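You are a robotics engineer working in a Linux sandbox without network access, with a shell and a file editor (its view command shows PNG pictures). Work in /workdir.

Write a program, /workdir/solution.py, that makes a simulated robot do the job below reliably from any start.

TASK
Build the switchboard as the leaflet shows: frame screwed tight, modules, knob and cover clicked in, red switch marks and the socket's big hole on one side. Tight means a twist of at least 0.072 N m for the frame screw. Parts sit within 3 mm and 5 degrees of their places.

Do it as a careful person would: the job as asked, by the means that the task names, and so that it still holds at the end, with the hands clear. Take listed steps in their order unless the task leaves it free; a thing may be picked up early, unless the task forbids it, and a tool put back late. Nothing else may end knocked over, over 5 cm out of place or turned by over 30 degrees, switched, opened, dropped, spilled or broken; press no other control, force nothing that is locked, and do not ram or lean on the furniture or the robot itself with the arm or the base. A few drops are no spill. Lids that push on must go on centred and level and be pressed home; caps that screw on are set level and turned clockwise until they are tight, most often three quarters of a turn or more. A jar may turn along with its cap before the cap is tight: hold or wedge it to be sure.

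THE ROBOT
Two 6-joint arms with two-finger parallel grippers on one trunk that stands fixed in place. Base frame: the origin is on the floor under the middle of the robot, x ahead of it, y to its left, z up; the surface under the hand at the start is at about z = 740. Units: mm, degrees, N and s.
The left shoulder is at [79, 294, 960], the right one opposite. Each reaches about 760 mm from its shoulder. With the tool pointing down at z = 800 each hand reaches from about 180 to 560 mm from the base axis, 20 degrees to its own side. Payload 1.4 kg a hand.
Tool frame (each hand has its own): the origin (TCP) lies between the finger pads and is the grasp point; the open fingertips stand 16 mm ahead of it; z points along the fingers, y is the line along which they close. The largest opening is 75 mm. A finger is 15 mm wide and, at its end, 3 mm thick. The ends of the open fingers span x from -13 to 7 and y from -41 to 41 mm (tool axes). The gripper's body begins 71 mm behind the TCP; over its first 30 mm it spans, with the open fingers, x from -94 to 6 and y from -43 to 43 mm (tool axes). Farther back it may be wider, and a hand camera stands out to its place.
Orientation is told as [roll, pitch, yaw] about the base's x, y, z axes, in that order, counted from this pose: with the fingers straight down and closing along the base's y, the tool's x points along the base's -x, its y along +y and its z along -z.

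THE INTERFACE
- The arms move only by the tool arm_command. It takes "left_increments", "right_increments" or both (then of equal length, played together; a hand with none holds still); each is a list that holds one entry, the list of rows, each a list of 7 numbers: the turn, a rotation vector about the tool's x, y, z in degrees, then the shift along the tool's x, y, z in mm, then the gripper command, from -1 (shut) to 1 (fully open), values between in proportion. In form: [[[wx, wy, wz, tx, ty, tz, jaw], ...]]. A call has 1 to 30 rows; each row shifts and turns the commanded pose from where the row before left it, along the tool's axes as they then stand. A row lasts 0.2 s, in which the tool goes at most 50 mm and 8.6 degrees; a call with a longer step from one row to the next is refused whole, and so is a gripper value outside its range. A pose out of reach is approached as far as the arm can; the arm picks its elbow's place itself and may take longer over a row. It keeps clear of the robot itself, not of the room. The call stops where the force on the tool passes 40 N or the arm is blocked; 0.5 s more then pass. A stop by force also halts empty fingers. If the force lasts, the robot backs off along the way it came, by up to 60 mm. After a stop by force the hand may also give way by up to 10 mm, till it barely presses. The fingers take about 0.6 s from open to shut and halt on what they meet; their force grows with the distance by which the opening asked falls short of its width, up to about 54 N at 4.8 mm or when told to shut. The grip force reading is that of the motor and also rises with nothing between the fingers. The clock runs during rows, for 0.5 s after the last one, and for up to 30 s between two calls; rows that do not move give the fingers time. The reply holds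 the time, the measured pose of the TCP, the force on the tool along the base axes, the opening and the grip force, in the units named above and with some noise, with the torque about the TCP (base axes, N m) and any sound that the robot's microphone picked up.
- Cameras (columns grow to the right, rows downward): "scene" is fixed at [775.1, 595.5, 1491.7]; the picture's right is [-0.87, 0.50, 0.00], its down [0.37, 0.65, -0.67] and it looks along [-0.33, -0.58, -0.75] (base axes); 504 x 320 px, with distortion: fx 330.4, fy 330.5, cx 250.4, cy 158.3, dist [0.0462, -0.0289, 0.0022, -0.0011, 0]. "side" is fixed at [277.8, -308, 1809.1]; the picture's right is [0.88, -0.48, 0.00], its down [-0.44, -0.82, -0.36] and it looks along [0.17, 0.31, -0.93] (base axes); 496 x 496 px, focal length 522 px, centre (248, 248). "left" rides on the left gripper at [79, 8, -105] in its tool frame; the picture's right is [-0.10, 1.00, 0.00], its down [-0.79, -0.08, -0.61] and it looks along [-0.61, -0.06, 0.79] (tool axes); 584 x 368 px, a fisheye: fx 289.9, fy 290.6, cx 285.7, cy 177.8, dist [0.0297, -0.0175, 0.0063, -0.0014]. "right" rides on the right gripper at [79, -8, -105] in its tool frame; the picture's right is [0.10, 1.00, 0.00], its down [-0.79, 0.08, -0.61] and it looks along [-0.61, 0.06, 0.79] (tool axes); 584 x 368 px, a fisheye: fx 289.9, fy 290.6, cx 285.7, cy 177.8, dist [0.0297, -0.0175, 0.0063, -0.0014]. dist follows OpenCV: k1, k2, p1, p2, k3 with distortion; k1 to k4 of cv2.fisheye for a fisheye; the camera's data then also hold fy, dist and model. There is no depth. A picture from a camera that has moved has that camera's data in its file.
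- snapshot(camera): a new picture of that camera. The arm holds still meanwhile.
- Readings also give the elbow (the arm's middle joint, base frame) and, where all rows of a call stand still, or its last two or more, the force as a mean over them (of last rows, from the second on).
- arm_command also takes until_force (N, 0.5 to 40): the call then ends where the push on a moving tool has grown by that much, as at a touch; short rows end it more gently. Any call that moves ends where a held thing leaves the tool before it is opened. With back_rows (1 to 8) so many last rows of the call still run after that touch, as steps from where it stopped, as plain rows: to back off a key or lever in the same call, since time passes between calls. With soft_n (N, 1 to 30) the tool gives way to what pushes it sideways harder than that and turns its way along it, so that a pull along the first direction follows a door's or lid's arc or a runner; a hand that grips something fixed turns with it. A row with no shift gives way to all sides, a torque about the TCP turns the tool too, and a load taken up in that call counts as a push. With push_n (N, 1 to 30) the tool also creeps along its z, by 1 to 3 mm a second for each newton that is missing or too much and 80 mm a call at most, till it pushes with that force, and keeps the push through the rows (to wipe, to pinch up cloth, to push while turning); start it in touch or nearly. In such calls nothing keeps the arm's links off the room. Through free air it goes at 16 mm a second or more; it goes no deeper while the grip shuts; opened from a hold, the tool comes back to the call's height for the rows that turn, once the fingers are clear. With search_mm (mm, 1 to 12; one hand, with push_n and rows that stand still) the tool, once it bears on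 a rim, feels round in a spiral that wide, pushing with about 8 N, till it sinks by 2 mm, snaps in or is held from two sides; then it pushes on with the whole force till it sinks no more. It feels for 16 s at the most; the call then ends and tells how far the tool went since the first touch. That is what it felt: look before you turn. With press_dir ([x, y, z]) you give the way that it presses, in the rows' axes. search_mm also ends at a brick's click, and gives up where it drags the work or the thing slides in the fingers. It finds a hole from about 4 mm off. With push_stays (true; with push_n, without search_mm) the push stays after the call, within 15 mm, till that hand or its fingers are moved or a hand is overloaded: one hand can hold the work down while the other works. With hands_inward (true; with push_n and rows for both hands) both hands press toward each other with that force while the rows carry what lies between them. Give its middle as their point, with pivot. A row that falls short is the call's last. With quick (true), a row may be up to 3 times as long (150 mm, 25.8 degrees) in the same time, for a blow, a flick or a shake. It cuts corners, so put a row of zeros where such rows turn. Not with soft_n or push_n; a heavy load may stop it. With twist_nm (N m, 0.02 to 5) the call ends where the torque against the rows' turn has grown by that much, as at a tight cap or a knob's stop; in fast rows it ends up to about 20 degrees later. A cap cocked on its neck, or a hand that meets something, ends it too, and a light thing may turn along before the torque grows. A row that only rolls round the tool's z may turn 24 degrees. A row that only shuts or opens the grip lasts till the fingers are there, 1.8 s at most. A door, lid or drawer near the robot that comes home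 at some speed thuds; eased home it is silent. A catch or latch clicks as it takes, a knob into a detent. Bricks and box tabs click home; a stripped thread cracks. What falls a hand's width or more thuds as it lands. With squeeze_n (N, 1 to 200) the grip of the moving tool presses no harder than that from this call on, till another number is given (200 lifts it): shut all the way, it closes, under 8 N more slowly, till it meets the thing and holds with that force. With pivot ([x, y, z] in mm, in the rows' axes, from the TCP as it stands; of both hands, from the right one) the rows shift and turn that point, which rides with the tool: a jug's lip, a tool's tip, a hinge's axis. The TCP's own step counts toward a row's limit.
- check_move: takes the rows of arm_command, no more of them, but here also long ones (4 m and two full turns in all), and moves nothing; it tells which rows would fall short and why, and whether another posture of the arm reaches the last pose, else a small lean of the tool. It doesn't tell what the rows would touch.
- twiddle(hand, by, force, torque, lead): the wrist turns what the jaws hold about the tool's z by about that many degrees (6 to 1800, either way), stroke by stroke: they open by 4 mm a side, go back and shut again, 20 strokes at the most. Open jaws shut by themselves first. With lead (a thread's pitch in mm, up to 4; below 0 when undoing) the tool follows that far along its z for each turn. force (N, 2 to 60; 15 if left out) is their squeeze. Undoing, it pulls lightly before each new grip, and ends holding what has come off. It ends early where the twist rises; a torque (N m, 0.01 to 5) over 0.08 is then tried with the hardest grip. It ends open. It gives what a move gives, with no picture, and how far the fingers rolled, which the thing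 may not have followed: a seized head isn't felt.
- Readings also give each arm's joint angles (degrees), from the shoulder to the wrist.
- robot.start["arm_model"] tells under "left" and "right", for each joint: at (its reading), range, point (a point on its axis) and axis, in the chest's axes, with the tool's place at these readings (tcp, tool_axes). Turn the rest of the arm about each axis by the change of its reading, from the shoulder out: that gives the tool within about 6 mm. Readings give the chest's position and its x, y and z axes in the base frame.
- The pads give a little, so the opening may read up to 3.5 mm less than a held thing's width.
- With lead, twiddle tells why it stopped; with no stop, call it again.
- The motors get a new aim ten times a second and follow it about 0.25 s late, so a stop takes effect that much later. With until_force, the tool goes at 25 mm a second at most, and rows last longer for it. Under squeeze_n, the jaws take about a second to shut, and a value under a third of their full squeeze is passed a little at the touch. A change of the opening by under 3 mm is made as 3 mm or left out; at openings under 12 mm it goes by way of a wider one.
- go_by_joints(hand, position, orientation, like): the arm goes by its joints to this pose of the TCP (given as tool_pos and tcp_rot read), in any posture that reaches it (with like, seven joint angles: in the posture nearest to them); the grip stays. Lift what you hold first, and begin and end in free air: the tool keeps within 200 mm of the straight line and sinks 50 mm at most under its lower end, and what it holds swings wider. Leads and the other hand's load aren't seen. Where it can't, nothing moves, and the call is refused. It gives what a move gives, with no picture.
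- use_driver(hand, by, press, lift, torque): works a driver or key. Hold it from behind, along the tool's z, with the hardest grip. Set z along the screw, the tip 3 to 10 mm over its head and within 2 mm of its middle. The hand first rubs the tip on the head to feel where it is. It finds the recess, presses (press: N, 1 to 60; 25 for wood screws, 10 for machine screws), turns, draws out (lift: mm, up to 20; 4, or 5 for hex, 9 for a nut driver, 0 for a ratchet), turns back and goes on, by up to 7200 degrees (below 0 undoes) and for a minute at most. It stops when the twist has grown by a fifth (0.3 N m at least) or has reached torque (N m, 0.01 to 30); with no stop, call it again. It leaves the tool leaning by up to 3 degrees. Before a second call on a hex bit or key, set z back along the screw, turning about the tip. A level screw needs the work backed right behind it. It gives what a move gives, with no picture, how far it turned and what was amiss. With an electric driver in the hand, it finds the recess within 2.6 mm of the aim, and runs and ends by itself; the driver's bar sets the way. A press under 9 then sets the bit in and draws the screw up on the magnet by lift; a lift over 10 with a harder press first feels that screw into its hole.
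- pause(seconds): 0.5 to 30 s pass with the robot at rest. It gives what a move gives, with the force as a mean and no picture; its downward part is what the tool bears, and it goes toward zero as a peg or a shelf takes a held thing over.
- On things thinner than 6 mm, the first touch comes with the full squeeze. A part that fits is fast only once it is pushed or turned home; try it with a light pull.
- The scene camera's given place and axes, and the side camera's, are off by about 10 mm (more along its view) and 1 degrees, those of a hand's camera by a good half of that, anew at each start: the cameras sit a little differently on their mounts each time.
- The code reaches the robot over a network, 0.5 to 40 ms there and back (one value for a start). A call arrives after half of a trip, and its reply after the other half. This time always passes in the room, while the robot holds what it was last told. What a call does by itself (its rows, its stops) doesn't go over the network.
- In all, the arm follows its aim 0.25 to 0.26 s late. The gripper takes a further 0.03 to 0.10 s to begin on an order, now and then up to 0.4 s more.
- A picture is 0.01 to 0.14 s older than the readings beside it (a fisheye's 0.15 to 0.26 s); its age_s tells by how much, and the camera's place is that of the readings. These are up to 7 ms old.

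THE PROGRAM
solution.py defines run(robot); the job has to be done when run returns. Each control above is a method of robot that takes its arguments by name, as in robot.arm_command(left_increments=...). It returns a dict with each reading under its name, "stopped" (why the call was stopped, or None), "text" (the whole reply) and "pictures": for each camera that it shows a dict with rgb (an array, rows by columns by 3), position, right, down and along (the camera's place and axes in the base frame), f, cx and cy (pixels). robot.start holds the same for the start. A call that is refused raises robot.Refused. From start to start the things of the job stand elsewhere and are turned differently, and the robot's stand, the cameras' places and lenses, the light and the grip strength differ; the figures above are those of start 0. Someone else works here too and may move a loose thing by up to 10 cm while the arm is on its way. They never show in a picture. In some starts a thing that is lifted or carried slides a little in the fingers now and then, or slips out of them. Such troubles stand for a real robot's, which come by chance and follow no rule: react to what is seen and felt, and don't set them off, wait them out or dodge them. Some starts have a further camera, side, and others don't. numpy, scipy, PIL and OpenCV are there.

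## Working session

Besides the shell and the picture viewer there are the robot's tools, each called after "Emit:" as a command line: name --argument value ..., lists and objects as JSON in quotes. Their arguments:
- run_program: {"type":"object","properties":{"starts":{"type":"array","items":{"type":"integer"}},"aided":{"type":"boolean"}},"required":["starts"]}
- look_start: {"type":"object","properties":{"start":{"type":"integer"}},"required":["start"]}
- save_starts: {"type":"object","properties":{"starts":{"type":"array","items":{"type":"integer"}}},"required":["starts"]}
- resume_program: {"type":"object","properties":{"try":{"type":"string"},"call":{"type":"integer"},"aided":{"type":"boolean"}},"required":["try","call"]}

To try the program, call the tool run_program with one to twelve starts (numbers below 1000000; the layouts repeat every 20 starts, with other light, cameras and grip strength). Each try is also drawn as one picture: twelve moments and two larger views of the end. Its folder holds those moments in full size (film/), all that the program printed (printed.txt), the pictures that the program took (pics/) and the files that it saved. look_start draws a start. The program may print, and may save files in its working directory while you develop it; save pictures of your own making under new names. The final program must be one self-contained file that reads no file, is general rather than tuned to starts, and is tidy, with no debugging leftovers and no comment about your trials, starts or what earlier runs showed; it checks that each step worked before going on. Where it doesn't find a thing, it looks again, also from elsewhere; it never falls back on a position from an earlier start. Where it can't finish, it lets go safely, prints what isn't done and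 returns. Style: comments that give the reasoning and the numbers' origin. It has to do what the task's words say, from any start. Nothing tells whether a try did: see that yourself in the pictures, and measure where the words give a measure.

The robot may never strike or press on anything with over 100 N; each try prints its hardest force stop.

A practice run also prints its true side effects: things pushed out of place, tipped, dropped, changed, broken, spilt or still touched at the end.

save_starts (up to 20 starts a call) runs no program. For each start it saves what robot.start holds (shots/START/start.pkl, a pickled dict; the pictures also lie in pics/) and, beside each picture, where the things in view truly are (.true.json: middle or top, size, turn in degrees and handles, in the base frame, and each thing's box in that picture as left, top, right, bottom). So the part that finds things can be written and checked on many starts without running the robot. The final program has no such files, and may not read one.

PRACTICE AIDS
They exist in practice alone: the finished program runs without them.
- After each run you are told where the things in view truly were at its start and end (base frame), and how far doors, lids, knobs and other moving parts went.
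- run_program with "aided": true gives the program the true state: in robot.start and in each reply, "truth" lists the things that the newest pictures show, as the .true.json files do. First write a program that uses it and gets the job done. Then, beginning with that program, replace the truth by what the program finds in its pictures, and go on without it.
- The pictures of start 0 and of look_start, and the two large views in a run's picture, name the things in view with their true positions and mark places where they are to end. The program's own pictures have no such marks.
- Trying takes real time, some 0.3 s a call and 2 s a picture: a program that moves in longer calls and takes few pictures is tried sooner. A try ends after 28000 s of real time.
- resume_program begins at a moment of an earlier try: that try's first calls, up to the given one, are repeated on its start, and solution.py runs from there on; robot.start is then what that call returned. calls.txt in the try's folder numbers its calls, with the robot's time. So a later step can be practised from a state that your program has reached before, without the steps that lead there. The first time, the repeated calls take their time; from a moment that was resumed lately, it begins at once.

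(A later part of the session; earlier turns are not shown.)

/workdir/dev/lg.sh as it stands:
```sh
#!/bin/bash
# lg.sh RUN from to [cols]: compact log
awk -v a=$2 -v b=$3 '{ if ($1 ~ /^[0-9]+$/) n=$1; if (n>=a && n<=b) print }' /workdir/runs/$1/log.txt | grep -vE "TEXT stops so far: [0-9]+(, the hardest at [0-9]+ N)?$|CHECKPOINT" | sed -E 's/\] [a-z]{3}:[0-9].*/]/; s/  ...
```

```bash
cd /workdir && cat src/30_pictures.py; cat dev/shim.py
```

```text
# ----------------------------------------------------------------------------
# Pictures, and fitting shapes to their edges
# ----------------------------------------------------------------------------

def sample(image, pixels):
    """The image between its pixels."""
    flat = pixels.reshape(-1, 2).astype(np.float32)
    height, width = image.shape[:2]
    x, y = np.clip(flat[:, 0], 0, width - 1.001), np.clip(flat[:, 1], 0, height - 1.001)
    i, j = x.astype(int), y.astype(int)
    a, b = (x - i)[:, None], (y - j)[:, None]
    image = image.reshape(height, width, -1)
    values = ((image[j, i] * (1 - a) + image[j, i + 1] * a) * (1 - b)
              + (image[j + 1, i] * (1 - a) + image[j + 1, i + 1] * a) * b)
    return values.reshape(pixels.shape[:-1] + image.shape[2:])


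class Picture:
    """One picture with its lens.  pose is the camera's: x right, y down, z along the view."""

    def __init__(self, data):
        self.rgb = data['rgb']
        self.size = np.array(self.rgb.shape[1::-1])
        self.focus = np.array([data['f'], data.get('fy', data['f'])])
        self.centre = np.array([data['cx'], data['cy']])
        self.fisheye = data.get('model') == 'fisheye'
        self.dist = np.array(data.get('dist', np.zeros(5)), float)
        axes = Rotation.from_matrix(np.c_[data['right'], data['down'], data['along']])
        self.pose = pose(data['position'], axes.as_matrix())
        self.mount = None  # a hand camera's pose in its tool frame
        self.width = None  # and the opening of that hand
        smooth = cv2.GaussianBlur(self.rgb.astype(np.float32), (0, 0), 0.6)
        self.image = smooth @ OPPONENTS.T
        self.soft = cv2.GaussianBlur(self.image, (0, 0), 1.3)
        steps = self.image[::2, 2::2] - self.image[::2, :-2:2]
        self.grain = 0.5 * float(np.median(np.linalg.norm(steps, axis=2)))

    def project(self, points, camera=None):
        camera = self.pose if camera is None else camera
        x, y, z = np.moveaxis((points - camera[:3, 3]) @ camera[:3, :3], -1, 0)
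        k = self.dist
        if self.fisheye:
            radius = np.hypot(x, y) + 1e-9
            angle = np.arctan2(radius, z)
            gain = angle * np.polyval([*k[3::-1], 1], np.minimum(angle ** 2, 2.0)) / radius
            flat = x * gain, y * gain
        else:
            x, y = x / np.maximum(z, 1e-3), y / np.maximum(z, 1e-3)
            square = np.minimum(x * x + y * y, 1.5)
            gain = np.polyval([k[4], k[1], k[0], 1], square)
            flat = (x * gain + 2 * k[2] * x * y + k[3] * (square + 2 * x * x),
                    y * gain + 2 * k[3] * x * y + k[2] * (square + 2 * y * y))
        return np.stack(flat, -1) * self.focus + self.centre

    def rays(self, pixels):
        flat = (pixels - self.centre) / self.focus
        if self.fisheye:
            radius = np.linalg.norm(flat, axis=1) + 1e-12
            angle = radius
            for _ in range(4):
                angle = radius / np.polyval([*self.dist[3::-1], 1], angle ** 2)
            rays = np.c_[flat * (np.sin(angle) / radius)[:, None], np.cos(angle)]
        else:
            if len(flat):
                flat = cv2.undistortPoints(flat[:, None], np.eye(3), self.dist)[:, 0]
            rays = np.c_[flat, np.ones(len(flat))]
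            rays /= np.linalg.norm(rays, axis=1)[:, None]
        return rays @ self.pose[:3, :3].T

    def shows(self, pixels):
        """Which pixels lie in the picture; a fisheye's corners are black."""
        inside = ((pixels > 4) & (pixels < self.size - 5)).all(-1)
        if self.fisheye:
            inside &= np.linalg.norm((pixels - self.centre) / self.focus, axis=-1) < 1.02
        return inside

    def hand_distance(self, rays):
        if self.mount is None:
            return np.full(len(rays), np.inf)
        return hand_hit(self.pose @ inverse(self.mount), self.width, self.pose[:3, 3], rays)

    def cast(self, rays, things):
        """What each ray meets: distance, material and kind of face; -1 is the own hand."""
        distance = self.hand_distance(rays)
        material = np.where(np.isfinite(distance), -1, MATERIALS.index('board'))
        face = np.full(len(rays), TOP)
        for thing in things:
            found = thing.hit(self.pose[:3, 3], rays)
            nearer = found[0] < distance
            for known, new in zip((distance, material, face), found):
                known[nearer] = new[nearer]
        return distance, material, face

    def slopes(self, pixels, normals, reach):
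        """The colour's slope along each normal, every half pixel up to reach."""
        steps = np.arange(-reach - 1, reach + 1.25, 0.5)
        line = pixels[:, None] + steps[:, None] * normals[:, None]
        beside = (normals[:, ::-1] * [1, -1])[:, None]
        colour = sum(sample(self.image, line + k * beside) for k in (-1, 0, 1)) / 3
        return steps[1:-1], colour[:, 2:] - colour[:, :-2]


def peaks(steps, values, keep=4):
    """Places and heights of the highest maxima in each row, by a parabola through three."""
    a, b, c = values[:, :-2], values[:, 1:-1], values[:, 2:]
    heights = np.where((b > a) & (b >= c) & (b > 0), b, 0)
    places = steps[1:-1] + 0.25 * (a - c) / np.minimum(a - 2 * b + c, -1e-6)
    best = np.argsort(-heights, 1)[:, :keep]
    heights = np.take_along_axis(heights, best, 1)
    return np.where(heights > 0, np.take_along_axis(places, best, 1), 0), heights


def nearest_peak(offsets, strengths, sigma):
    """A soft choice among each row's peaks: the likely offset, and its support."""
    weights = strengths * np.exp(-0.5 * (offsets / sigma) ** 2)
    support = weights.sum(1)
    return (weights * offsets).sum(1) / (support + 1e-12), support


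class Outline:
    """The edge points of one thing that a picture should show, about gap pixels apart."""

    def __init__(self, picture, thing, scene, gap=2.5, most=450):
        self.picture, self.thing = picture, thing
        eye = picture.pose[:3, 3]
        points, tangents = thing.shape.edges(apply(inverse(thing.pose), eye))
        world = apply(thing.pose, points)
        pixels = picture.project(world)
        along = picture.project(apply(thing.pose, points + 0.1 * tangents)) - pixels
        scale = np.linalg.norm(along, axis=1) / 0.1 + 1e-9
        walked = np.cumsum(np.minimum(1, scale * thing.shape.pitch / gap))
        use = np.flatnonzero(picture.shows(pixels) & (np.diff(np.floor(walked), prepend=0) > 0))
        distance = np.linalg.norm(world[use] - eye, axis=1)
        rays = (world[use] - eye) / distance[:, None]
        use = use[picture.cast(rays, scene)[0] > distance - 0.4]
        if len(use) > most:
            use = use[np.linspace(0, len(use) - 1, most).astype(int)]
        pixels, normals = pixels[use], along[use, ::-1] * [10, -10] / scale[use, None]

        # What lies on either side tells whether the edge shows and which way the colour steps.
        beside = pixels + np.array([0.9, -0.9, 2.6, -2.6])[:, None, None] * normals
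        _, material, face = picture.cast(picture.rays(beside.reshape(-1, 2)), scene)
        material, face = material.reshape(4, -1), face.reshape(4, -1)
        colour = shaded(material, face)
        step = (colour[0] - colour[1]) @ OPPONENTS.T
        foot = (material[0] != material[1]) & (face[:2] != TOP).any(0)
        step[foot, 0] *= 0.3  # shadows gather at the foot of a side
        size = np.linalg.norm(step, axis=1) + 1e-9
        signed = (size > 15) & (material[:2] != STEEL).all(0)
        # A bevelled edge, or one of unknown sense, would be taken for a close neighbour.
        alone = ((material[:2] == material[2:]) & (face[:2] == face[2:])).all(0)
        differs = (material[0] != material[1]) | (face[0] != face[1])
        keep = (material[:2] >= 0).all(0) & np.where(alone, differs, signed & (material[:2] != BEVELLED).any(0))
        self.points, self.pixels, self.normals = points[use][keep], pixels[keep], normals[keep]
        self.signed, self.step = signed[keep], (step / size[:, None])[keep]
        self.places = self.strengths = None

    def search(self, reach):
        """Collect the picture's edges within reach pixels of each point."""
        steps, slope = self.picture.slopes(self.pixels, self.normals, reach)
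        slope = np.where(self.signed[:, None], np.einsum('ntc,nc->nt', slope, self.step),
                         np.linalg.norm(slope, axis=2))
        self.places, heights = peaks(steps, slope)
        heights = np.maximum(heights - self.picture.grain, 0)
        self.strengths = heights / (heights + 4)
        return self

    def match(self, sigma):
        now = self.picture.project(apply(self.thing.pose, self.points))
        shift = ((now - self.pixels) * self.normals).sum(1)
        return nearest_peak(self.places - shift[:, None], self.strengths, sigma)

    def matched(self):
        """Which points lie on an edge of the picture."""
        return self.match(0.7)[1] > 0.2

    def gains(self, frame):
        """How far each point crosses its edge for a step of the thing along frame's axes."""
        world = apply(self.thing.pose, self.points)
        pixels = self.picture.project(world)
        rates = np.stack([((self.picture.project(world + 0.01 * axis) - pixels)
                           * self.normals).sum(1) / 0.01 for axis in frame[:3, :3].T], 1)
        return np.c_[rates, np.radians(np.cross(apply(inverse(frame), world), rates))]

    def gains_of(self, mover):
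        """The same for a step of the thing itself or of the camera."""
        if mover is self.picture:
            return -self.gains(mover.pose)
        return self.gains(mover.pose) if mover is self.thing else np.zeros((len(self.points), 6))


def rough_fit(outlines, mover, covariance, count=2400):
    """Move a thing or a camera to the best of many poses drawn from its covariance.
    Returns how well the colours step across the edges then, from -1 to 1."""
    reach, total = 60, sum(outline.signed.sum() for outline in outlines)
    if total < 8:
        return 0.0
    gains, colour = [], []
    for outline in outlines:
        few = np.flatnonzero(outline.signed)[::1 + total // 300]
        line = (outline.pixels[few, None]
                + np.arange(-reach, reach + 1)[:, None] * outline.normals[few, None])
        gains.append(outline.gains_of(mover)[few])
        colour.append(np.einsum('ntc,nc->nt', sample(outline.picture.soft, line), outline.step[few]))
    gains, colour = np.vstack(gains), np.vstack(colour)
    merit = np.pad(np.tanh((colour[:, 4:] - colour[:, :-4]) / 35), ((0, 0), (2, 2)))
    random = np.random.default_rng(0)
    root = np.linalg.cholesky(covariance)
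    tries = random.standard_normal((count, 6))
    for scatter in (0.35, 0.2, 0.12, 0.07, 0.04, 0):
        at = np.clip(np.rint(tries @ (gains @ root).T) + reach, 0, 2 * reach).astype(int)
        score = merit[np.arange(len(gains)), at].mean(1) - 0.003 * (tries ** 2).sum(1)
        best = tries[np.argsort(-score)[:count // 30]]
        tries = np.repeat(best, 30, 0) + scatter * random.standard_normal((count, 6))
        tries[::30] = best
    mover.pose = moved(mover.pose, root @ best[0])
    return score.max()


def fine_fit(outlines, movers, priors, covariance, sigmas):
    """Gauss-Newton on the movers' poses, with a shrinking tolerance; returns their covariance."""
    stiffness = np.linalg.inv(covariance)
    for sigma in sigmas:
        normal = stiffness.copy()
        pull = -stiffness @ np.concatenate([between(p, m.pose) for p, m in zip(priors, movers)])
        for outline in outlines:
            offsets, support = outline.match(sigma)
            weights = support / (support + 0.15) / max(0.8, 0.7 * sigma) ** 2
            # Points along an edge share their errors: many count for no more than sixty.
            weights *= 60 / (60 + len(weights))
            gains = np.hstack([outline.gains_of(mover) for mover in movers])
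            normal += gains.T @ (gains * weights[:, None])
            pull += gains.T @ (weights * offsets)
        for mover, step in zip(movers, np.linalg.solve(normal, pull).reshape(-1, 6)):
            mover.pose = moved(mover.pose, step)
    return np.linalg.inv(normal)


def fit_mount(pictures, nominal):
    """Find a hand camera's true place from the fingers' outlines in its pictures."""
    corners = list(zip(FINGER_OUTLINE, FINGER_OUTLINE[1:], (20, 4, 2, 14, 20)))
    points = np.vstack([np.linspace(a, b, count + 2)[1:-1] for a, b, count in corners])
    tangents = np.vstack([np.tile((b - a) / norm(b - a), (count, 1)) for a, b, count in corners])
    sides = np.repeat(SIDES, len(points))[:, None]
    mirror = np.c_[np.ones_like(sides), sides, np.ones_like(sides)]

    def outline(picture, mount):
        places = np.tile(points + [0, picture.width / 2, 0], (2, 1)) * mirror
        pixels = picture.project(places, mount)
        along = picture.project(places + 0.1 * np.tile(tangents, (2, 1)) * mirror, mount) - pixels
        outward = along[:, ::-1] * [1, -1] * sides / np.linalg.norm(along, axis=1)[:, None]
        return places, pixels, outward

    # The mount is off by some millimetres, more along the view, and by half a degree.
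    # The fingers are darker than most else.
    across, along = np.arange(-15, 15.1, 1.5), np.arange(-28, 28.1, 2)
    shifts = np.stack(np.meshgrid(across, across, along), -1).reshape(-1, 3) @ nominal[:3, :3].T
    score = np.zeros(len(shifts))
    for picture in pictures:
        places, _, outward = outline(picture, nominal)
        pixels = picture.project(places[::2] - shifts[:, None], nominal)
        outside, inside = (sample(picture.soft[..., :1], pixels + side * outward[::2])
                           for side in (2, -2))
        score += np.tanh((outside - inside)[..., 0] / 20).mean(1)
    mount = pose(shifts[score.argmax()]) @ nominal
    stiffness = np.linalg.inv(spread(4, 4, 8, 0.45, 0.45, 0.45))
    for sigma in (3, 2, 2, 1.5, 1, 1, 0.7, 0.7):
        normal, pull = stiffness.copy(), -stiffness @ between(nominal, mount)
        for picture in pictures:
            places, pixels, outward = outline(picture, mount)
            steps, slope = picture.slopes(pixels, outward, 7)
            offsets, heights = peaks(steps, slope[..., 0])
            offsets, support = nearest_peak(offsets, heights / (heights + 8), sigma)
            weights = support / (support + 0.1) / 0.6 ** 2
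            gains = np.stack([((picture.project(places, moved(mount, 0.01 * step)) - pixels)
                               * outward).sum(1) / 0.01 for step in np.eye(6)], 1)
            normal += gains.T @ (gains * weights[:, None])
            pull += gains.T @ (weights * offsets)
        mount = moved(mount, np.linalg.solve(normal, pull))
    return mount



# ---- dev shim: logging, overlays, checkpoints -------------------------------------------
import os, pickle, sys, io, time, traceback
np.set_printoptions(precision=1, suppress=True, linewidth=220)
LOG = open('log.txt', 'w'); os.makedirs('dbg', exist_ok=True)
def log(*a): print(*a, file=LOG, flush=True)
class Spy:
    def __init__(s, robot): s.r=robot; s.start=robot.start; s.Refused=robot.Refused; s.n=0; s.truth=None; s.t=0
    def __getattr__(s, name):
        f=getattr(s.r,name)
        def g(**kw):
            s.n+=1; r=f(**kw); s.last=r; s.t=r.get('time_s',s.t)
            if r.get('truth'): s.truth=r['truth']
            if name not in ('arm_command','snapshot'): log(s.n,name,kw,'->',' | '.join(l for l in r['text'].split('\n') if not l.startswith(('left','right','chest'))))
            elif name=='snapshot':
                if 'heard' in r['text']: log(s.n,'   TEXT(snapshot)',[l for l in r['text'].split('\n') if 'heard' in l])
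            else:
                ex=[l for l in r['text'].split('\n') if l and not l.startswith(('left','right','chest','time_s','truth','stops so far')) ]
                if ex: log(s.n,'   TEXT',' | '.join(ex)[:400])
            return r
        return g
def true_of(spy,thing):
    tr=spy.truth; tr=tr.get('things',tr) if isinstance(tr,dict) else tr or []
    c=[t for t in tr if thing.kind in t['name'].split() and not(thing.kind=='dimmer' and 'knob' in t['name']) and not (thing.kind=='frame' and 'screw' in t['name'])]
    if c:
        P=rel(JOB.scene,thing.pose)@pose((0,0,thing.shape.most[2]/2))
        t=min(c,key=lambda t:norm(np.array(t['centre'])-P[:3,3])); return f"true {t['centre']} yaw {t['yaw']} tilt {t['tilt']} z {t['foot_top_z']}"
    return ''
def rel(scene,T):
    "pose in the true world's frame, by way of the case"
    c=scene.of_kind('case'); T=(upright(470,-75,748)@inverse(c[0].pose) if c else np.eye(4))@T
    return T
def show(T): return f'{T[:3,3]}{angles(T[:3,:3])}'
_send,_nudge,_look=Arm.send,Arm.nudge,Scene.look
def send(self,aims,**o):
    sent=aims[-1]
    try: return _send(self,aims,**o)
    finally:
        r=self.reply; T=rel(JOB.scene,self.pose); miss=''
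        if getattr(self,'_goal',None) is not None:
            G=self._goal; P=self.pose; miss=f'miss {P[:3,3]-G[:3,3]}{angles(P[:3,:3]@G[:3,:3].T)}'; self._goal=None
        log(self.robot.n,self.name[0],len(aims),f'tip {apply(T,FINGER_TIP)} lag {sent[:3,3]-self.reading[:3,3]} F {np.array(r[self.name+"_force"])} Tz {r[self.name+"_wrist_torque"][2]} w {self.width} g {r[self.name+"_finger_force"]}',miss,o or '',sys._getframe(1).f_code.co_name+'<'+sys._getframe(2).f_code.co_name+'<'+sys._getframe(3).f_code.co_name)
def nudge(self,goal,*a,**o): self._goal=goal; return _nudge(self,goal,*a,**o)
def look(self,arm,picture=None):
    b=arm.pose; old={t:t.pose for t in self.things}; g=arm.held.grip if arm.held else None
    P=_look(self,arm,picture); n=arm.robot.n
    log(n,'LOOK',arm.name,between(b,arm.pose),' '.join(f'{t.kind[:3]}:{t.quality:.1f}' for t in self.things if t.quality>0))
    for t in self.things:
        if t is arm.held: log('     held',t.kind,'%.2f'%t.quality,'dgrip',between(g,t.grip),show(rel(self,t.pose)),true_of(arm.robot,t))
        elif t.grip is None and (norm(between(old[t],t.pose)[:5])>0.8 or (JOB.built and t is JOB.built[-1] and t.quality>0 and t.kind!="frame")): log('     moved',t.kind,'%.2f'%t.quality,between(old[t],t.pose),show(rel(self,t.pose)),true_of(arm.robot,t))
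    keep={k:v for k,v in P.__dict__.items() if k not in('image','soft','rgb')}
    keep['jpg']=cv2.imencode('.png',P.rgb)[1]
    pickle.dump((keep,[(t.kind,t.pose) for t in self.things]),open(f'dbg/{n:04d}.pkl','wb'))
    return P
Arm.send,Arm.nudge,Scene.look=send,nudge,look
class _P(pickle.Pickler):
    def persistent_id(s,o):
        if isinstance(o,Spy): return ('spy',0)
        if isinstance(o,Shape): return ('shape',[k for k,v in SHAPES.items() if v is o][0])
        if isinstance(o,type) and o.__name__ in ('Job','Arm','Scene','Thing','Chain','Picture') : return ('class',o.__name__)
def checkpoint(name):
    for a in JOB.arms: a.reply={k:v for k,v in a.reply.items() if k not in('pictures','truth')}
    _P(open(f'{name}.ck','wb')).dump((JOB,JOB.robot.n)); log('CHECKPOINT',name,JOB.robot.n,'t',JOB.robot.t)
def restore(spy,path):
    class U(pickle.Unpickler):
        def persistent_load(s,p): return spy if p[0]=='spy' else SHAPES[p[1]] if p[0]=='shape' else globals()[p[1]]
    job,spy.n=U(open(path,'rb')).load(); return job
_print=print
def print(*a,**k):
    if 'file' not in k: log(JOB.robot.n,'PRINT',*a); _print(JOB.robot.n,*a,**k)
    else: _print(*a,**k)
def all_steps(job,first=0,last=99):
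    "the job's own steps, with a checkpoint before each"
    for k,(name,step) in enumerate(job.steps()):
        if first<=k<=last:
            checkpoint(f'k{k:02d}'); log(job.robot.n,'STEP',k,name)
            if not job.attempt(name,step): print('GAVE UP',k,name); break
    checkpoint('end')
def finish(job):
    job.recover()
    for arm in job.arms: job.park(arm)
def run(robot):
    global JOB
    spy=Spy(robot); t0=time.time()
    JOB=restore(spy,'/workdir/runs/'+RESUME) if RESUME else Job(spy)
    try: steps(JOB)
    except Exception: s=traceback.format_exc(); log(s); print(s[-500:])
    print('real %.0f s'%(time.time()-t0))
```

```bash
cd /workdir && ls runs | tail -12; dev/lg.sh 030_start9 741 800 200 | head -90
```

```text
023_start2
024_start2
025_start2
026_start2
027_start2
028_start2
029_start11
029_start6
029_start8
029_start9
030_start12
030_start9
741 LOOK right [-0.1 0 0.1 -0 0 -0]
 moved knob 0.99 [-0 -0.2 -0.2 0.1 0.1 -0] [469.6 -137.2 802.9][0.1 0.1 2] true [470, -137, 811] y-90 t0 z [803, 819]
741 STEP 26 setting the cover
742 r 1 [466.8 -137.7 854.9] lag [0.4 0.4 4.4] F [-1.9 0 -1.5] w 9.9 move<go
743 r 17 [309.4 -334.6 911.8] lag [-2.1 -1.6 1.5] F [1.8 0.1 0.4] w 9.9 move<go
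744 l 10 [431.9 79.8 904.3] lag [-1.8 -0.4 -1.3] F [10.7 -4.5 2] w 74.8 move<go
745 l 1 [430.6 80.5 902.7] lag [-0.6 -1.1 0.5] F [3.6 -1.4 0.5] w 74.8 rest<stand_over
746 LOOK left [-0.8 0.4 0.2 -0.1 -0 -0.1]
 moved knob 0.95 [0.3 -0.6 0.4 0 0 -0] [469.6 -137.5 803.3][0.1 0.1 2] true [470, -137, 811] y-90 t0 z [803, 819]
747 l 3 [434.6 169.4 890.4] lag [1 0.7 2.8] F [4.5 -1 0.9] w 39.8 move<go
748 l 1 [434.6 170.4 890.2] lag [1.1 -0.3 3.1] F [3 -1.9 0.6] w 39.8 rest<stand_over
749 LOOK left [-0.4 -0.8 0.2 -0.1 0 0]
 moved knob 0.93 [0.1 -0 0 -0 -0 0] [469.6 -137.5 803.3][0.1 0.1 2] true [470, -137, 811] y-90 t0 z [803, 819]
750 l 8 [279.7 323.1 913.6] lag [-0.7 0.5 -0.4] F [3.7 -1.1 0.1] w 39.8 move<go
751 r 12 [666.5 -229.1 861] lag [-0.3 1.9 -1.3] F [14.2 0.4 1.1] w 42.8 move<go
752 r 2 [667.9 -228.9 818.9] lag [-1.6 1.7 -5.4] F [3.3 0.5 1.8] w 42.8 move<go
753 r 3 [666.1 -226.4 805.9] lag [-1.7 0.8 -5.8] F [-2.2 -0.9 2.6] w 42.8 miss [-0 0.9 0.5] pick
754 r 1 [666.1 -225.7 806.3] lag [-1.7 0.2 -6.1] F [2.4 0 0.8] w 42.8 rest<pick
755 LOOK right [-0.3 -1.3 -1.4 0 -0.1 -0]
756 r 6 [665.4 -227.8 776.4] lag [-0.2 0.5 -1.9] F [-15.4 -1.8 1] w 42.8 miss [-1.5 -0.2 -4.2] pick
757 r 1 [665.6 -227.4 776.6] lag [-0.4 0.1 -2.1] F [-4.9 0.4 0] w 42.8 rest<pick
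758 LOOK right [0.3 -0 -0.1 0 -0 0]
759 r 1 [666.8 -226.5 772.9] lag [-0.4 -0.9 -2.2] F [-8.6 -1 1.1] w 42.8 miss [0.1 1.1 0.1] creep
760 r 2 [667.9 -227.7 768.4] lag [-1.3 -0.8 -3.9] F [0.7 0.8 0.9] w 42.8 miss [1 -0.2 1.6] creep
761 r 1 [665.7 -227.8 763.2] lag [-0.3 -0.6 -3.4] F [0.6 1.3 1] w 42.8 miss [-1.1 -0.3 -0.5] creep
762 r 1 [666.3 -227 761.3] lag [0.2 -1.1 -2.9] F [-7.8 -0.7 1.6] w 42.8 miss [-0.5 0.5 -0.5] creep
763 r 1 [666.8 -227.7 760.6] lag [0.2 -0.9 -2.7] F [2.2 -0.3 -0.3] w 42.8 miss [-0.1 -0.1 -0.2] creep
764 r 3 [667.6 -228.1 760.7] lag [-0.6 -0.5 -2.9] F [-5.3 -0.5 -0.3] w 26.9  grip<pick
765 r 4 [662.2 -229.1 774.9] lag [5 0.9 10.7] F [0.3 0.5 -2] w 26.9 move<rise
766 r 1 [662.2 -229.1 774.7] lag [5 0.8 10.9] F [-0.2 -0.5 -1.8] w 26.9 rest<rise
767 LOOK right [0.2 0.3 0.2 -0 0 -0]
 held cover 0.73 dgrip [-0.3 0.1 -0.2 0.1 -0 0] [674.3 -77 770.4][-0.4 1.5 -0.2] true [675, -76, 776] y-90 t2 z [768, 783]
768 r 3 [658.2 -229.6 854.4] lag [3.5 0.7 11.3] F [-6.3 -1.5 -2.7] w 26.9 move<go
769 r 7 [455.7 -229.3 858.7] lag [1.4 2.3 4.1] F [4.2 0.7 0.5] w 26.9 move<go
770 r 1 [456.1 -230.2 843.1] lag [1.2 3.3 -0.4] F [0.6 1 4.4] w 26.9 move<go
771 r 2 [457.1 -226.1 834.5] lag [1.5 2.5 -0.2] F [0.4 -0.3 2.2] w 26.9 miss [-0.3 0.8 -0.2] close_in
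772 r 1 [457.4 -225.6 834.7] lag [1.1 2.1 -0.3] F [-0.2 -1.1 0.5] w 26.9 rest<close_in
773 LOOK right [-1.4 -0.6 -0.4 -0 -0 0]
 moved knob 0.93 [-0.1 0.2 -0 -0 -0.1 0] [469.6 -137.4 803.3][0.1 -0 2] true [470, -137, 811] y-90 t0 z [803, 819]
 held cover 0.68 dgrip [-0.1 0 0.1 0 0 0] [470.6 -74.5 833][0 -0.2 -0.2] true [471, -74, 839] y-90 t0 z [833, 844]
774 r 4 [457.3 -226.5 820.4] lag [1.4 1.8 -0] F [1.1 -1.2 0.2] w 26.9 miss [-0.2 0.3 -0.3] close_in
775 r 1 [457.2 -226.6 820.4] lag [1.4 1.9 -0] F [-0.2 -0.6 -0.3] w 26.9 rest<close_in
776 LOOK right [-0.4 0.3 -0.1 0 -0 0]
 moved knob 1.00 [0.1 0.1 0.2 0.1 -0.3 0] [469.6 -137.4 803.5][0.2 -0.3 2] true [470, -137, 811] y-90 t0 z [803, 819]
 held cover 0.68 dgrip [0.1 -0 -0 -0 0 -0.1] [469.7 -74.5 817.9][-0 -0.2 -0.3] true [470, -74, 824] y-90 t0 z [818, 830]
777 r 3 [457.4 -225.9 809.6] lag [1.6 1 0] F [0.4 -0.9 1.8] w 26.9 miss [-0.2 0.9 -0] close_in
778 r 1 [457.4 -226.3 809.7] lag [1.6 1.3 -0] F [0.4 0.5 0.8] w 26.9 rest<close_in
779 LOOK right [-0.1 0.1 -0 0 0 0]
 moved knob 1.00 [0.1 0.1 0 0.2 -0.3 0] [469.7 -137.3 803.5][0.4 -0.6 2] true [470, -137, 811] y-90 t0 z [803, 819]
 held cover 0.67 dgrip [-0 -0 0 -0 0 -0] [469.9 -74.4 807][-0 -0.2 -0.4] true [470, -74, 813] y-90 t0 z [807, 819]
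780 r 1 [455.9 -227 805.3] lag [3.2 1.5 1.2] F [-0.8 0.1 0.4] w 26.9 miss [-1.6 -0.1 -1.3] creep
781 r 1 [457.7 -227.2 805.3] lag [3.1 1.8 0.6] F [-1.2 0.4 0.4] w 26.9 miss [0.1 -0.3 0.7] creep
782 r 1 [458.3 -226.6 803.7] lag [2.4 1.7 0.6] F [0.3 0.5 0.9] w 26.9 miss [0.7 0.1 0.1] creep
783 r 1 [458.3 -226.6 803.7] lag [1.8 1.4 0.6] F [-0.2 0 0.3] w 26.9 miss [0.7 0.1 0.1] creep
784 r 1 [458.4 -226.8 803.1] lag [0.9 1.5 1.2] F [0.8 1.1 1.6] w 26.9 miss [0.8 -0.1 -0.6] creep
785 r 1 [458.3 -226.7 803.1] lag [0.2 1.4 1.7] F [1.3 0.1 0.8] w 26.9 miss [0.7 0 -0.6] creep
786 r 1 [457.4 -226.7 802.9] lag [0.4 1.3 2.5] F [2.5 0.2 -1.3] w 26.9 miss [-0.2 0.1 -0.8] creep
787 r 1 [457.3 -226.7 802.9] lag [0.6 1.3 2.5] F [1.8 0.9 -0.5] w 26.9 rest<set_cover
788 LOOK right [0.1 0.5 0.1 -0 -0 -0.1]
 moved knob 0.92 [0 0 0 0.1 -0.2 0] [469.7 -137.3 803.5][0.6 -0.9 2] true [470, -137, 811] y-90 t0 z [803, 819]
 held cover 0.72 dgrip [-0.3 0 0.1 0 0 0.1] [469.1 -74.4 800.6][0.2 -0.2 -0.1] true [469, -73, 806] y-90 t0 z [800, 812]
789 r 3 [456.9 -225.9 802.9] lag [1 1 2.4] F [2.3 0.6 -1.2] w 37.1 grip<release
790 r 3 [454.8 -225.9 824.7] lag [2.1 -0.1 3.2] F [-0.6 0.1 -1.2] w 37.1 move<rise
791 r 1 [454.9 -225.8 824.6] lag [2 -0.1 3.3] F [0.1 0.3 -2.4] w 37.1 rest<rise
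792 LOOK right [-0 -0.3 0.1 -0.1 -0 0]
 moved cover 0.82 [0 -0.3 0.7 -0.1 0.4 -0] [469.2 -74.4 793.4][0 0.2 -0.3] true [470, -74, 799] y-90 t0 z [793, 804]
792 STEP 27 clicking the cover on
793 r 2 [453.3 -226 857] lag [1.2 0.2 3.2] F [0.7 -0.2 -3.7] w 59.8 move<go
794 r 17 [469.6 -75.5 861.4] lag [-0.3 1.1 -1.2] F [-1.6 -0.6 -0.8] w 59.8 move<go
795 r 2 [470.1 -75.7 827.1] lag [-0.9 1.3 -3] F [1.9 1.1 1.3] w 59.8 move<go
796 r 3 [469.9 -74.3 816.2] lag [-1.5 1.2 -3.1] F [0.5 0.2 1] w 59.8 miss [0.6 0.1 0.1] close_in
797 r 1 [469.9 -74.4 816.2] lag [-1.5 1.3 -3.1] F [0.3 -0.3 1.7] w 59.8 rest<close_in
798 LOOK right [1.1 -0.4 -0.9 0.1 0.2 -0.1]
 moved cover 0.85 [0.2 0 -0.1 -0 -0.1 0.1] [469.4 -74.4 793.3][0 0 -0.2] true [470, -74, 799] y-90 t0 z [793, 804]
799 r 2 [469.1 -75 808.6] lag [-1.4 1.9 -1.5] F [-9.9 -5 0.2] w 59.8 miss [-0.2 -0.6 -1.5] creep
800 r 1 [468.5 -73.2 807.1] lag [-0.7 0.8 -1.6] F [-0.7 -1.4 1] w 59.8 miss [-0.6 1.2 -0] creep
```

```bash
cd /workdir && dev/lg.sh 030_start12 725 775 200 | head -90
```

```text
725 LOOK right [0.1 -0.1 -0.2 -0 0 0]
 moved knob 0.99 [0.2 0.3 -0.1 0.1 -0 -0] [469.6 -137.3 803][0.1 -0 -3] true [470, -137, 811] y-90 t0 z [803, 819]
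725 STEP 26 setting the cover
726 r 1 [466.5 -139 855.2] lag [0.4 0.3 4.2] F [-0.4 -0.4 -1.7] w 43.7 move<go
727 r 17 [667.5 -225.7 861.8] lag [-0.5 -1.8 -2.4] F [8 1.2 0.2] w 43.7 move<go
728 r 2 [667.7 -225.6 818.5] lag [-0.6 -2 -4.9] F [1.5 0.3 0.7] w 43.7 move<go
729 r 3 [667.4 -228.7 806.4] lag [-1 -1 -5.8] F [6.3 2.1 -0.3] w 43.7 miss [0.4 -0.9 0.9] pick
730 r 1 [667.3 -228.4 806] lag [-0.9 -1.3 -5.3] F [0.5 0.5 1.3] w 43.7 rest<pick
731 LOOK right [-0.3 0.2 -1 -0 -0.1 -0]
732 r 6 [667.5 -228.3 779.9] lag [-0.8 -1.3 -4.7] F [5.1 0.8 0.4] w 43.7 miss [-0.1 -0 -0.6] pick
733 r 1 [667.1 -228.8 778.1] lag [-0.3 -0.8 -2.9] F [-2.1 -0.3 0.6] w 43.7 rest<pick
734 LOOK right [0.3 0.4 -0.1 0 -0.1 -0]
735 r 2 [668.2 -228.4 774.5] lag [-1 -0.5 -4.9] F [0.9 0.6 0.8] w 43.7 miss [0.7 -0.2 2] creep
736 r 2 [666.3 -227.7 765.6] lag [-0 -1.1 -4] F [-7.1 -1.3 0.3] w 43.7 miss [-1.1 0.4 -0.9] creep
737 r 1 [668.5 -229.1 764.2] lag [-1 0 -4.7] F [-9.9 -1.1 1.4] w 43.7 miss [1 -1 0.7] creep
738 r 1 [668 -228.7 762.2] lag [-1.5 0.6 -5.4] F [0.4 -0.8 1] w 43.7 miss [0.5 -0.6 0.7] creep
739 r 1 [666.4 -227.5 757] lag [-0.6 -0.1 -1.8] F [-5 -0.6 1.3] w 43.7 miss [-0.9 0.6 -3.5] creep
740 r 3 [666.6 -227.8 757.3] lag [-0.8 0.2 -2.1] F [-3.1 -0.8 0.4] w 27  grip<pick
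741 r 4 [661 -229.1 770.1] lag [5.1 1.2 12.2] F [-0.7 -0.5 -2.5] w 27 move<rise
742 r 1 [661.1 -229.1 770] lag [5 1.3 12.2] F [-1.3 0.2 -1.8] w 27 rest<rise
743 LOOK right [0.5 -0.6 -0 0 0 0]
 held cover 0.69 dgrip [0.1 0 -0.3 -0 -0.1 -0.1] [673.8 -77.9 769][-0.4 1.6 -0.1] true [675, -77, 774] y-90 t2 z [766, 782]
744 r 3 [657.3 -230.5 856.3] lag [3.2 0.7 6.2] F [6.9 1.7 -0.6] w 27 move<go
745 r 7 [453.6 -229 854.5] lag [2.6 1.9 4.9] F [3.4 0 -0.9] w 27 move<go
746 r 1 [454.6 -227.9 838.5] lag [1.8 0.8 0.5] F [0.2 -1 1.8] w 27 move<go
747 r 2 [456.6 -228.3 831.1] lag [1.7 2.1 0.4] F [-5.1 -1.5 1.2] w 27 miss [0.1 -1.2 0.1] close_in
748 r 1 [456.5 -228.1 830.9] lag [1.8 1.9 0.6] F [-0.2 -0.5 0.4] w 27 rest<close_in
749 LOOK right [-1 -0.1 0.1 -0.1 -0 -0]
 moved knob 0.96 [-0.1 -0.5 0.3 0 0.1 -0] [469.6 -137.4 803.3][0.1 0.1 -3] true [470, -137, 811] y-90 t0 z [803, 819]
 held cover 0.67 dgrip [-0.1 0.1 0.1 0 -0 -0] [470 -75.7 831.9][-0.1 -0.2 0.1] true [470, -75, 838] y-90 t0 z [832, 843]
750 r 3 [456.8 -226.8 817.7] lag [1.6 1.7 -0.2] F [0 -0.7 1.1] w 27 miss [0.2 0.2 0.7] close_in
751 r 1 [456.8 -226.8 817.7] lag [1.5 1.6 -0.2] F [-1 0.7 2] w 27 rest<close_in
752 LOOK right [-0.3 -0.1 -0 0.1 0 -0]
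 moved knob 1.00 [0.1 -0 0.2 0.2 -0.2 0] [469.6 -137.3 803.5][0.3 -0.1 -3] true [470, -137, 811] y-90 t0 z [803, 819]
 held cover 0.65 dgrip [0.2 -0 -0.1 -0 0 -0.1] [470.2 -74.9 818.3][-0.1 -0 -0.3] true [470, -75, 824] y-90 t0 z [819, 830]
753 r 3 [457.1 -227.8 807.1] lag [1.1 2.4 -1.2] F [0.5 1.1 0.9] w 27 miss [0.5 -0.7 1.1] close_in
754 r 1 [457 -227.8 807.1] lag [1.3 2.4 -1.2] F [0.1 -0.1 0] w 27 rest<close_in
755 LOOK right [0.1 0.4 -0.1 -0 -0 -0]
 moved knob 0.92 [0.1 0 -0 0.3 -0.4 0] [469.7 -137.2 803.5][0.6 -0.6 -3] true [470, -137, 811] y-90 t0 z [803, 819]
 held cover 0.68 dgrip [-0.2 0 0 0 0 0] [470.3 -75.4 808.1][0.1 -0.3 -0.3] true [470, -75, 814] y-90 t0 z [808, 820]
756 r 1 [457.4 -226.3 802.6] lag [0.6 1.6 -0.9] F [0.1 0.3 0.9] w 27 miss [0.6 0.8 -0.3] creep
757 r 1 [457.8 -226.4 802.3] lag [-0.5 0.9 -2.2] F [0.4 -0.1 1.7] w 27 miss [1 0.7 1.4] creep
758 r 1 [457.6 -226.2 802.1] lag [-1.3 0 -4.3] F [-4.9 -1.1 2.6] w 27 miss [0.7 0.9 2.1] creep
759 r 1 [458 -227.3 802.1] lag [-2.5 0.3 -6.4] F [-6.9 -1.8 4.3] w 27 miss [1.2 -0.3 2.1] creep
760 r 1 [458 -226.2 801.9] lag [-3.7 -0.6 -8.2] F [-3.5 -1.2 4.7] w 27 miss [1.1 0.9 1.9] creep
761 r 1 [458.2 -226.6 801.8] lag [-5.2 -1.1 -10] F [-2.5 -0.6 5.2] w 27 miss [1.4 0.5 1.8] creep
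762 r 1 [458.3 -226.1 801.6] lag [-6.7 -2.1 -11.6] F [-0.9 0 5.2] w 27 miss [1.4 1 1.6] creep
763 r 1 [458.8 -227.5 801.7] lag [-8.8 -1.6 -13.2] F [0.2 0.7 5.4] w 27 miss [2 -0.4 1.7] creep
764 r 1 [458.7 -227.3 801.6] lag [-8.7 -1.9 -13.2] F [-1.6 -0.7 5.5] w 27 rest<set_cover
765 LOOK right [-0.2 0.4 -0 -0 -0.1 -0]
 moved knob 0.97 [0.1 -0.1 0 0.1 -0.2 0] [469.7 -137.2 803.5][0.7 -0.8 -3] true [471, -137, 811] y-90 t0 z [803, 819]
 held cover 0.64 dgrip [-0.1 0 0.1 0 0 0] [471.6 -74.8 802.9][0.1 -0.6 -0.1] true [472, -74, 810] y-90 t1 z [803, 817]
766 r 1 [458.4 -226.1 801.9] lag [-10.3 -2.9 -12] F [-1.6 -0.1 3.9] w 27 miss [1.4 1 -1.1] creep
767 r 1 [458.6 -227 801.6] lag [-12.1 -3 -13.5] F [-4.7 -0.8 4] w 27 miss [1.8 0.1 1.6] creep
768 r 1 [458.6 -227 801.6] lag [-13.9 -3 -15.1] F [0 0.8 4.7] w 27 miss [1.8 0.1 1.6] creep
769 r 1 [458.6 -226.6 801.4] lag [-15.7 -3.6 -16.4] F [-0.2 -0.1 5.8] w 27 miss [1.6 0.5 1.4] creep
770 r 1 [458.5 -226.3 801.5] lag [-17.5 -4.4 -17.8] F [-1.3 -0.4 5.8] w 27 miss [1.6 0.8 1.5] creep
771 r 1 [458.3 -225.8 801.3] lag [-18.9 -5.7 -19] F [-5 -2.2 6.9] w 27 miss [1.3 1.3 1.3] creep
772 r 1 [458.5 -226.5 801.3] lag [-20.6 -6.2 -20.2] F [-0.4 0.1 7.7] w 27 miss [1.5 0.6 1.3] creep
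773 r 1 [458.5 -226.5 801.3] lag [-20.7 -6.2 -20.2] F [-0.9 0 6.4] w 27 rest<set_cover
774 LOOK right [-0.4 0.1 -0 -0 -0 0]
 moved knob 0.96 [0.1 -0.1 0 0.1 -0.2 0] [469.7 -137.2 803.5][0.8 -1 -3] true [471, -137, 811] y-90 t0 z [803, 819]
 held cover 0.63 dgrip [-0.1 0 0 0 0 -0] [471.2 -74.4 802.7][0.1 -0.7 -0] true [472, -74, 810] y-90 t1 z [803, 817]
775 r 1 [458.4 -227.3 801.5] lag [-22.3 -6 -18.5] F [-5.3 0.7 6] w 27 miss [1.5 -0.1 -1.4] creep
```

```bash
cd /workdir && for r in 030_start9 030_start12; do echo $r; awk '/STEP/{printf "\n%s %s: ", $3, $6" "$7} /moved/{printf "%s%s ", substr($2,1,2), $3}' runs/$r/log.txt | cut -c1-200; echo; done; dev/lg.sh 030_start9 798 830 180
```

```text
030_start9

0 parts : ca0.93 ra0.97 ra0.92 
1 frame : 
6 fuse in: fu0.80 
7 the fuse: fu0.92 in0.00 fu0.91 
8 indicator in: fu0.99 fu0.98 fu0.98 fu0.92 fu0.92 in0.92 
9 the indicator: in0.88 in0.86 
10 switch in: in0.97 in1.00 in1.00 in0.93 in0.94 sw0.90 
11 the switch: sw0.78 sw0.72 
12 switch in: sw0.92 sw0.89 sw0.82 
13 the switch: sw0.72 ca0.99 sw0.65 fr0.39 
14 switch in: sw1.00 sw0.96 sw0.95 sw0.89 sw0.86 
15 the switch: sw0.74 sw0.67 
16 switch in: sw0.96 sw0.91 sw0.76 
17 the switch: sw0.73 sw0.64 
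18 bell in: sw0.88 sw0.80 be0.90 
19 the bell: be0.85 be0.83 
20 dimmer in: be0.87 be0.88 be0.85 be0.86 be0.98 be0.99 di0.70 
21 the dimmer: di0.36 di0.84 
22 socket in: di0.76 di0.59 di0.65 di1.00 di0.97 so1.00 
23 the socket: so0.99 so1.00 
24 knob : so0.99 so1.00 so1.00 so0.99 so0.89 kn0.99 
25 knob on: kn0.98 kn0.99 
26 cover : kn0.95 kn0.93 kn0.93 kn1.00 kn1.00 kn0.92 co0.82 
27 cover on: co0.85 co0.96 

030_start12

0 parts : ca0.92 ra0.90 di0.94 
1 frame : fr0.76 
6 fuse in: fu0.78 
7 the fuse: fu0.85 fu0.88 
8 indicator in: fu0.99 fu0.95 fu0.94 fu0.74 fu0.75 in0.88 
9 the indicator: in0.85 in0.91 
10 switch in: in0.98 in0.91 in0.84 in0.87 sw0.71 
11 the switch: sw0.78 sw0.87 
12 switch in: sw0.93 sw0.84 sw0.79 
13 the switch: sw0.70 sw0.65 
14 switch in: sw0.87 sw0.76 sw0.62 
15 the switch: sw0.71 sw0.66 
16 switch in: sw0.87 sw0.73 sw0.63 
17 the switch: sw0.69 sw0.63 
18 bell in: sw0.75 sw0.92 sw0.73 sw0.75 be0.65 
19 the bell: be0.77 be0.80 
20 dimmer in: be0.88 be0.89 be0.86 be0.86 be0.98 be0.92 di0.65 
21 the dimmer: di0.36 di0.80 
22 socket in: di0.77 di0.51 di0.57 di0.99 di1.00 so1.00 
23 the socket: so0.99 so1.00 
24 knob : so1.00 so1.00 so1.00 so0.98 so0.97 kn0.96 
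25 knob on: kn0.94 kn0.99 
26 cover : kn0.96 kn1.00 kn0.92 kn0.97 kn0.96 kn1.00 co0.32 
27 cover on: co0.10 fu0.73 co0.23 co0.14 co0.17 co0.17 co0.20 co0.19 co0.16 co0.22 co0.24 co0.17 co0.15 co0.22 co0.15 co0.18 co0.19 co0.18 co0.20 co0.19 co0.18 co0.19 co0.16 co0.17 co0.12 co0.14 co0.2

798 LOOK right [1.1 -0.4 -0.9 0.1 0.2 -0.1]
 moved cover 0.85 [0.2 0 -0.1 -0 -0.1 0.1] [469.4 -74.4 793.3][0 0 -0.2] true [470, -74, 799] y-90 t0 z [793, 804]
799 r 2 [469.1 -75 808.6] lag [-1.4 1.9 -1.5] F [-9.9 -5 0.2] w 59.8 miss [-0.2 -0.6 -1.5] creep
800 r 1 [468.5 -73.2 807.1] lag [-0.7 0.8 -1.6] F [-0.7 -1.4 1] w 59.8 miss [-0.6 1.2 -0] creep
801 r 1 [469.2 -72.2 806.3] lag [-0.6 -1.3 -2.8] F [-1.4 -1.6 -0.8] w 59.8 miss [0 2.1 1.2] creep
802 r 1 [469.2 -74.1 803.9] lag [-0.6 -1.5 -3.5] F [1.7 0.5 1.8] w 59.8 miss [-0.1 0.2 0.7] creep
803 r 3 [468.9 -74.4 802.9] lag [-7 -5 -15.7] F [-1.1 -0.3 5] w 59.8 bear_down<click
804 r 3 [468.7 -74.2 802.6] lag [-11 -7.4 -24.4] F [4.3 2.2 7.7] w 59.8 bear_down<click
805 r 3 [468.6 -74.8 801.4] lag [-15.4 -9.7 -31.5] F [-2.5 -0.3 9] w 59.8 bear_down<click
806 r 3 [468.4 -75 800.9] lag [-20.1 -11.7 -40] F [-5.7 -1.9 13.1] w 59.8 bear_down<click
807 TEXT heard: snap
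807 r 3 [468.4 -74.7 799.4] lag [-24.9 -14.5 -46.6] F [-3.9 -1.3 14.1] w 59.8 bear_down<click
808 r 4 [469 -74.5 802.3] lag [-0.5 -1.1 -4.2] F [-1 -1.2 1.6] w 59.8 bear_down<click
809 r 4 [467 -75.4 822.5] lag [1.8 0.8 4.8] F [1.1 1.1 -0.1] w 59.8 move<rise
810 r 1 [466.9 -75.3 822.3] lag [2 0.7 5] F [-0.3 0.1 -1.5] w 59.8 rest<rise
811 LOOK right [-0 0.1 0.1 0.1 0.1 -0]
 moved cover 0.96 [0.1 -0.2 0.7 -0.2 -0.1 -0] [469.5 -74.8 792.4][-0.3 -0.1 -0.2] true [470, -75, 798] y-90 t0 z [792, 803]
812 r 3 [467.5 -74.4 823.7] lag [1.1 0.2 3.5] F [-1.1 -0.9 -0.9] w 70 grip<clear_hands
813 r 4 [466.4 -74.7 849.3] lag [1.1 0.2 4.4] F [-1.4 -1.2 -1.4] w 70 move<rise
814 r 1 [466.5 -74.8 849.4] lag [1 0.3 4.3] F [-1.5 -1.4 -1] w 70 rest<rise
815 r 1 [465.2 -75.4 856.6] lag [1.2 0.5 3.5] F [-1.1 -0.8 -1.6] w 70 move<go
816 r 16 [307.9 -334.3 911.9] lag [-1.5 -1 1.3] F [-1.9 2.7 -1] w 70 move<go
816 PRINT real 1388 s
```

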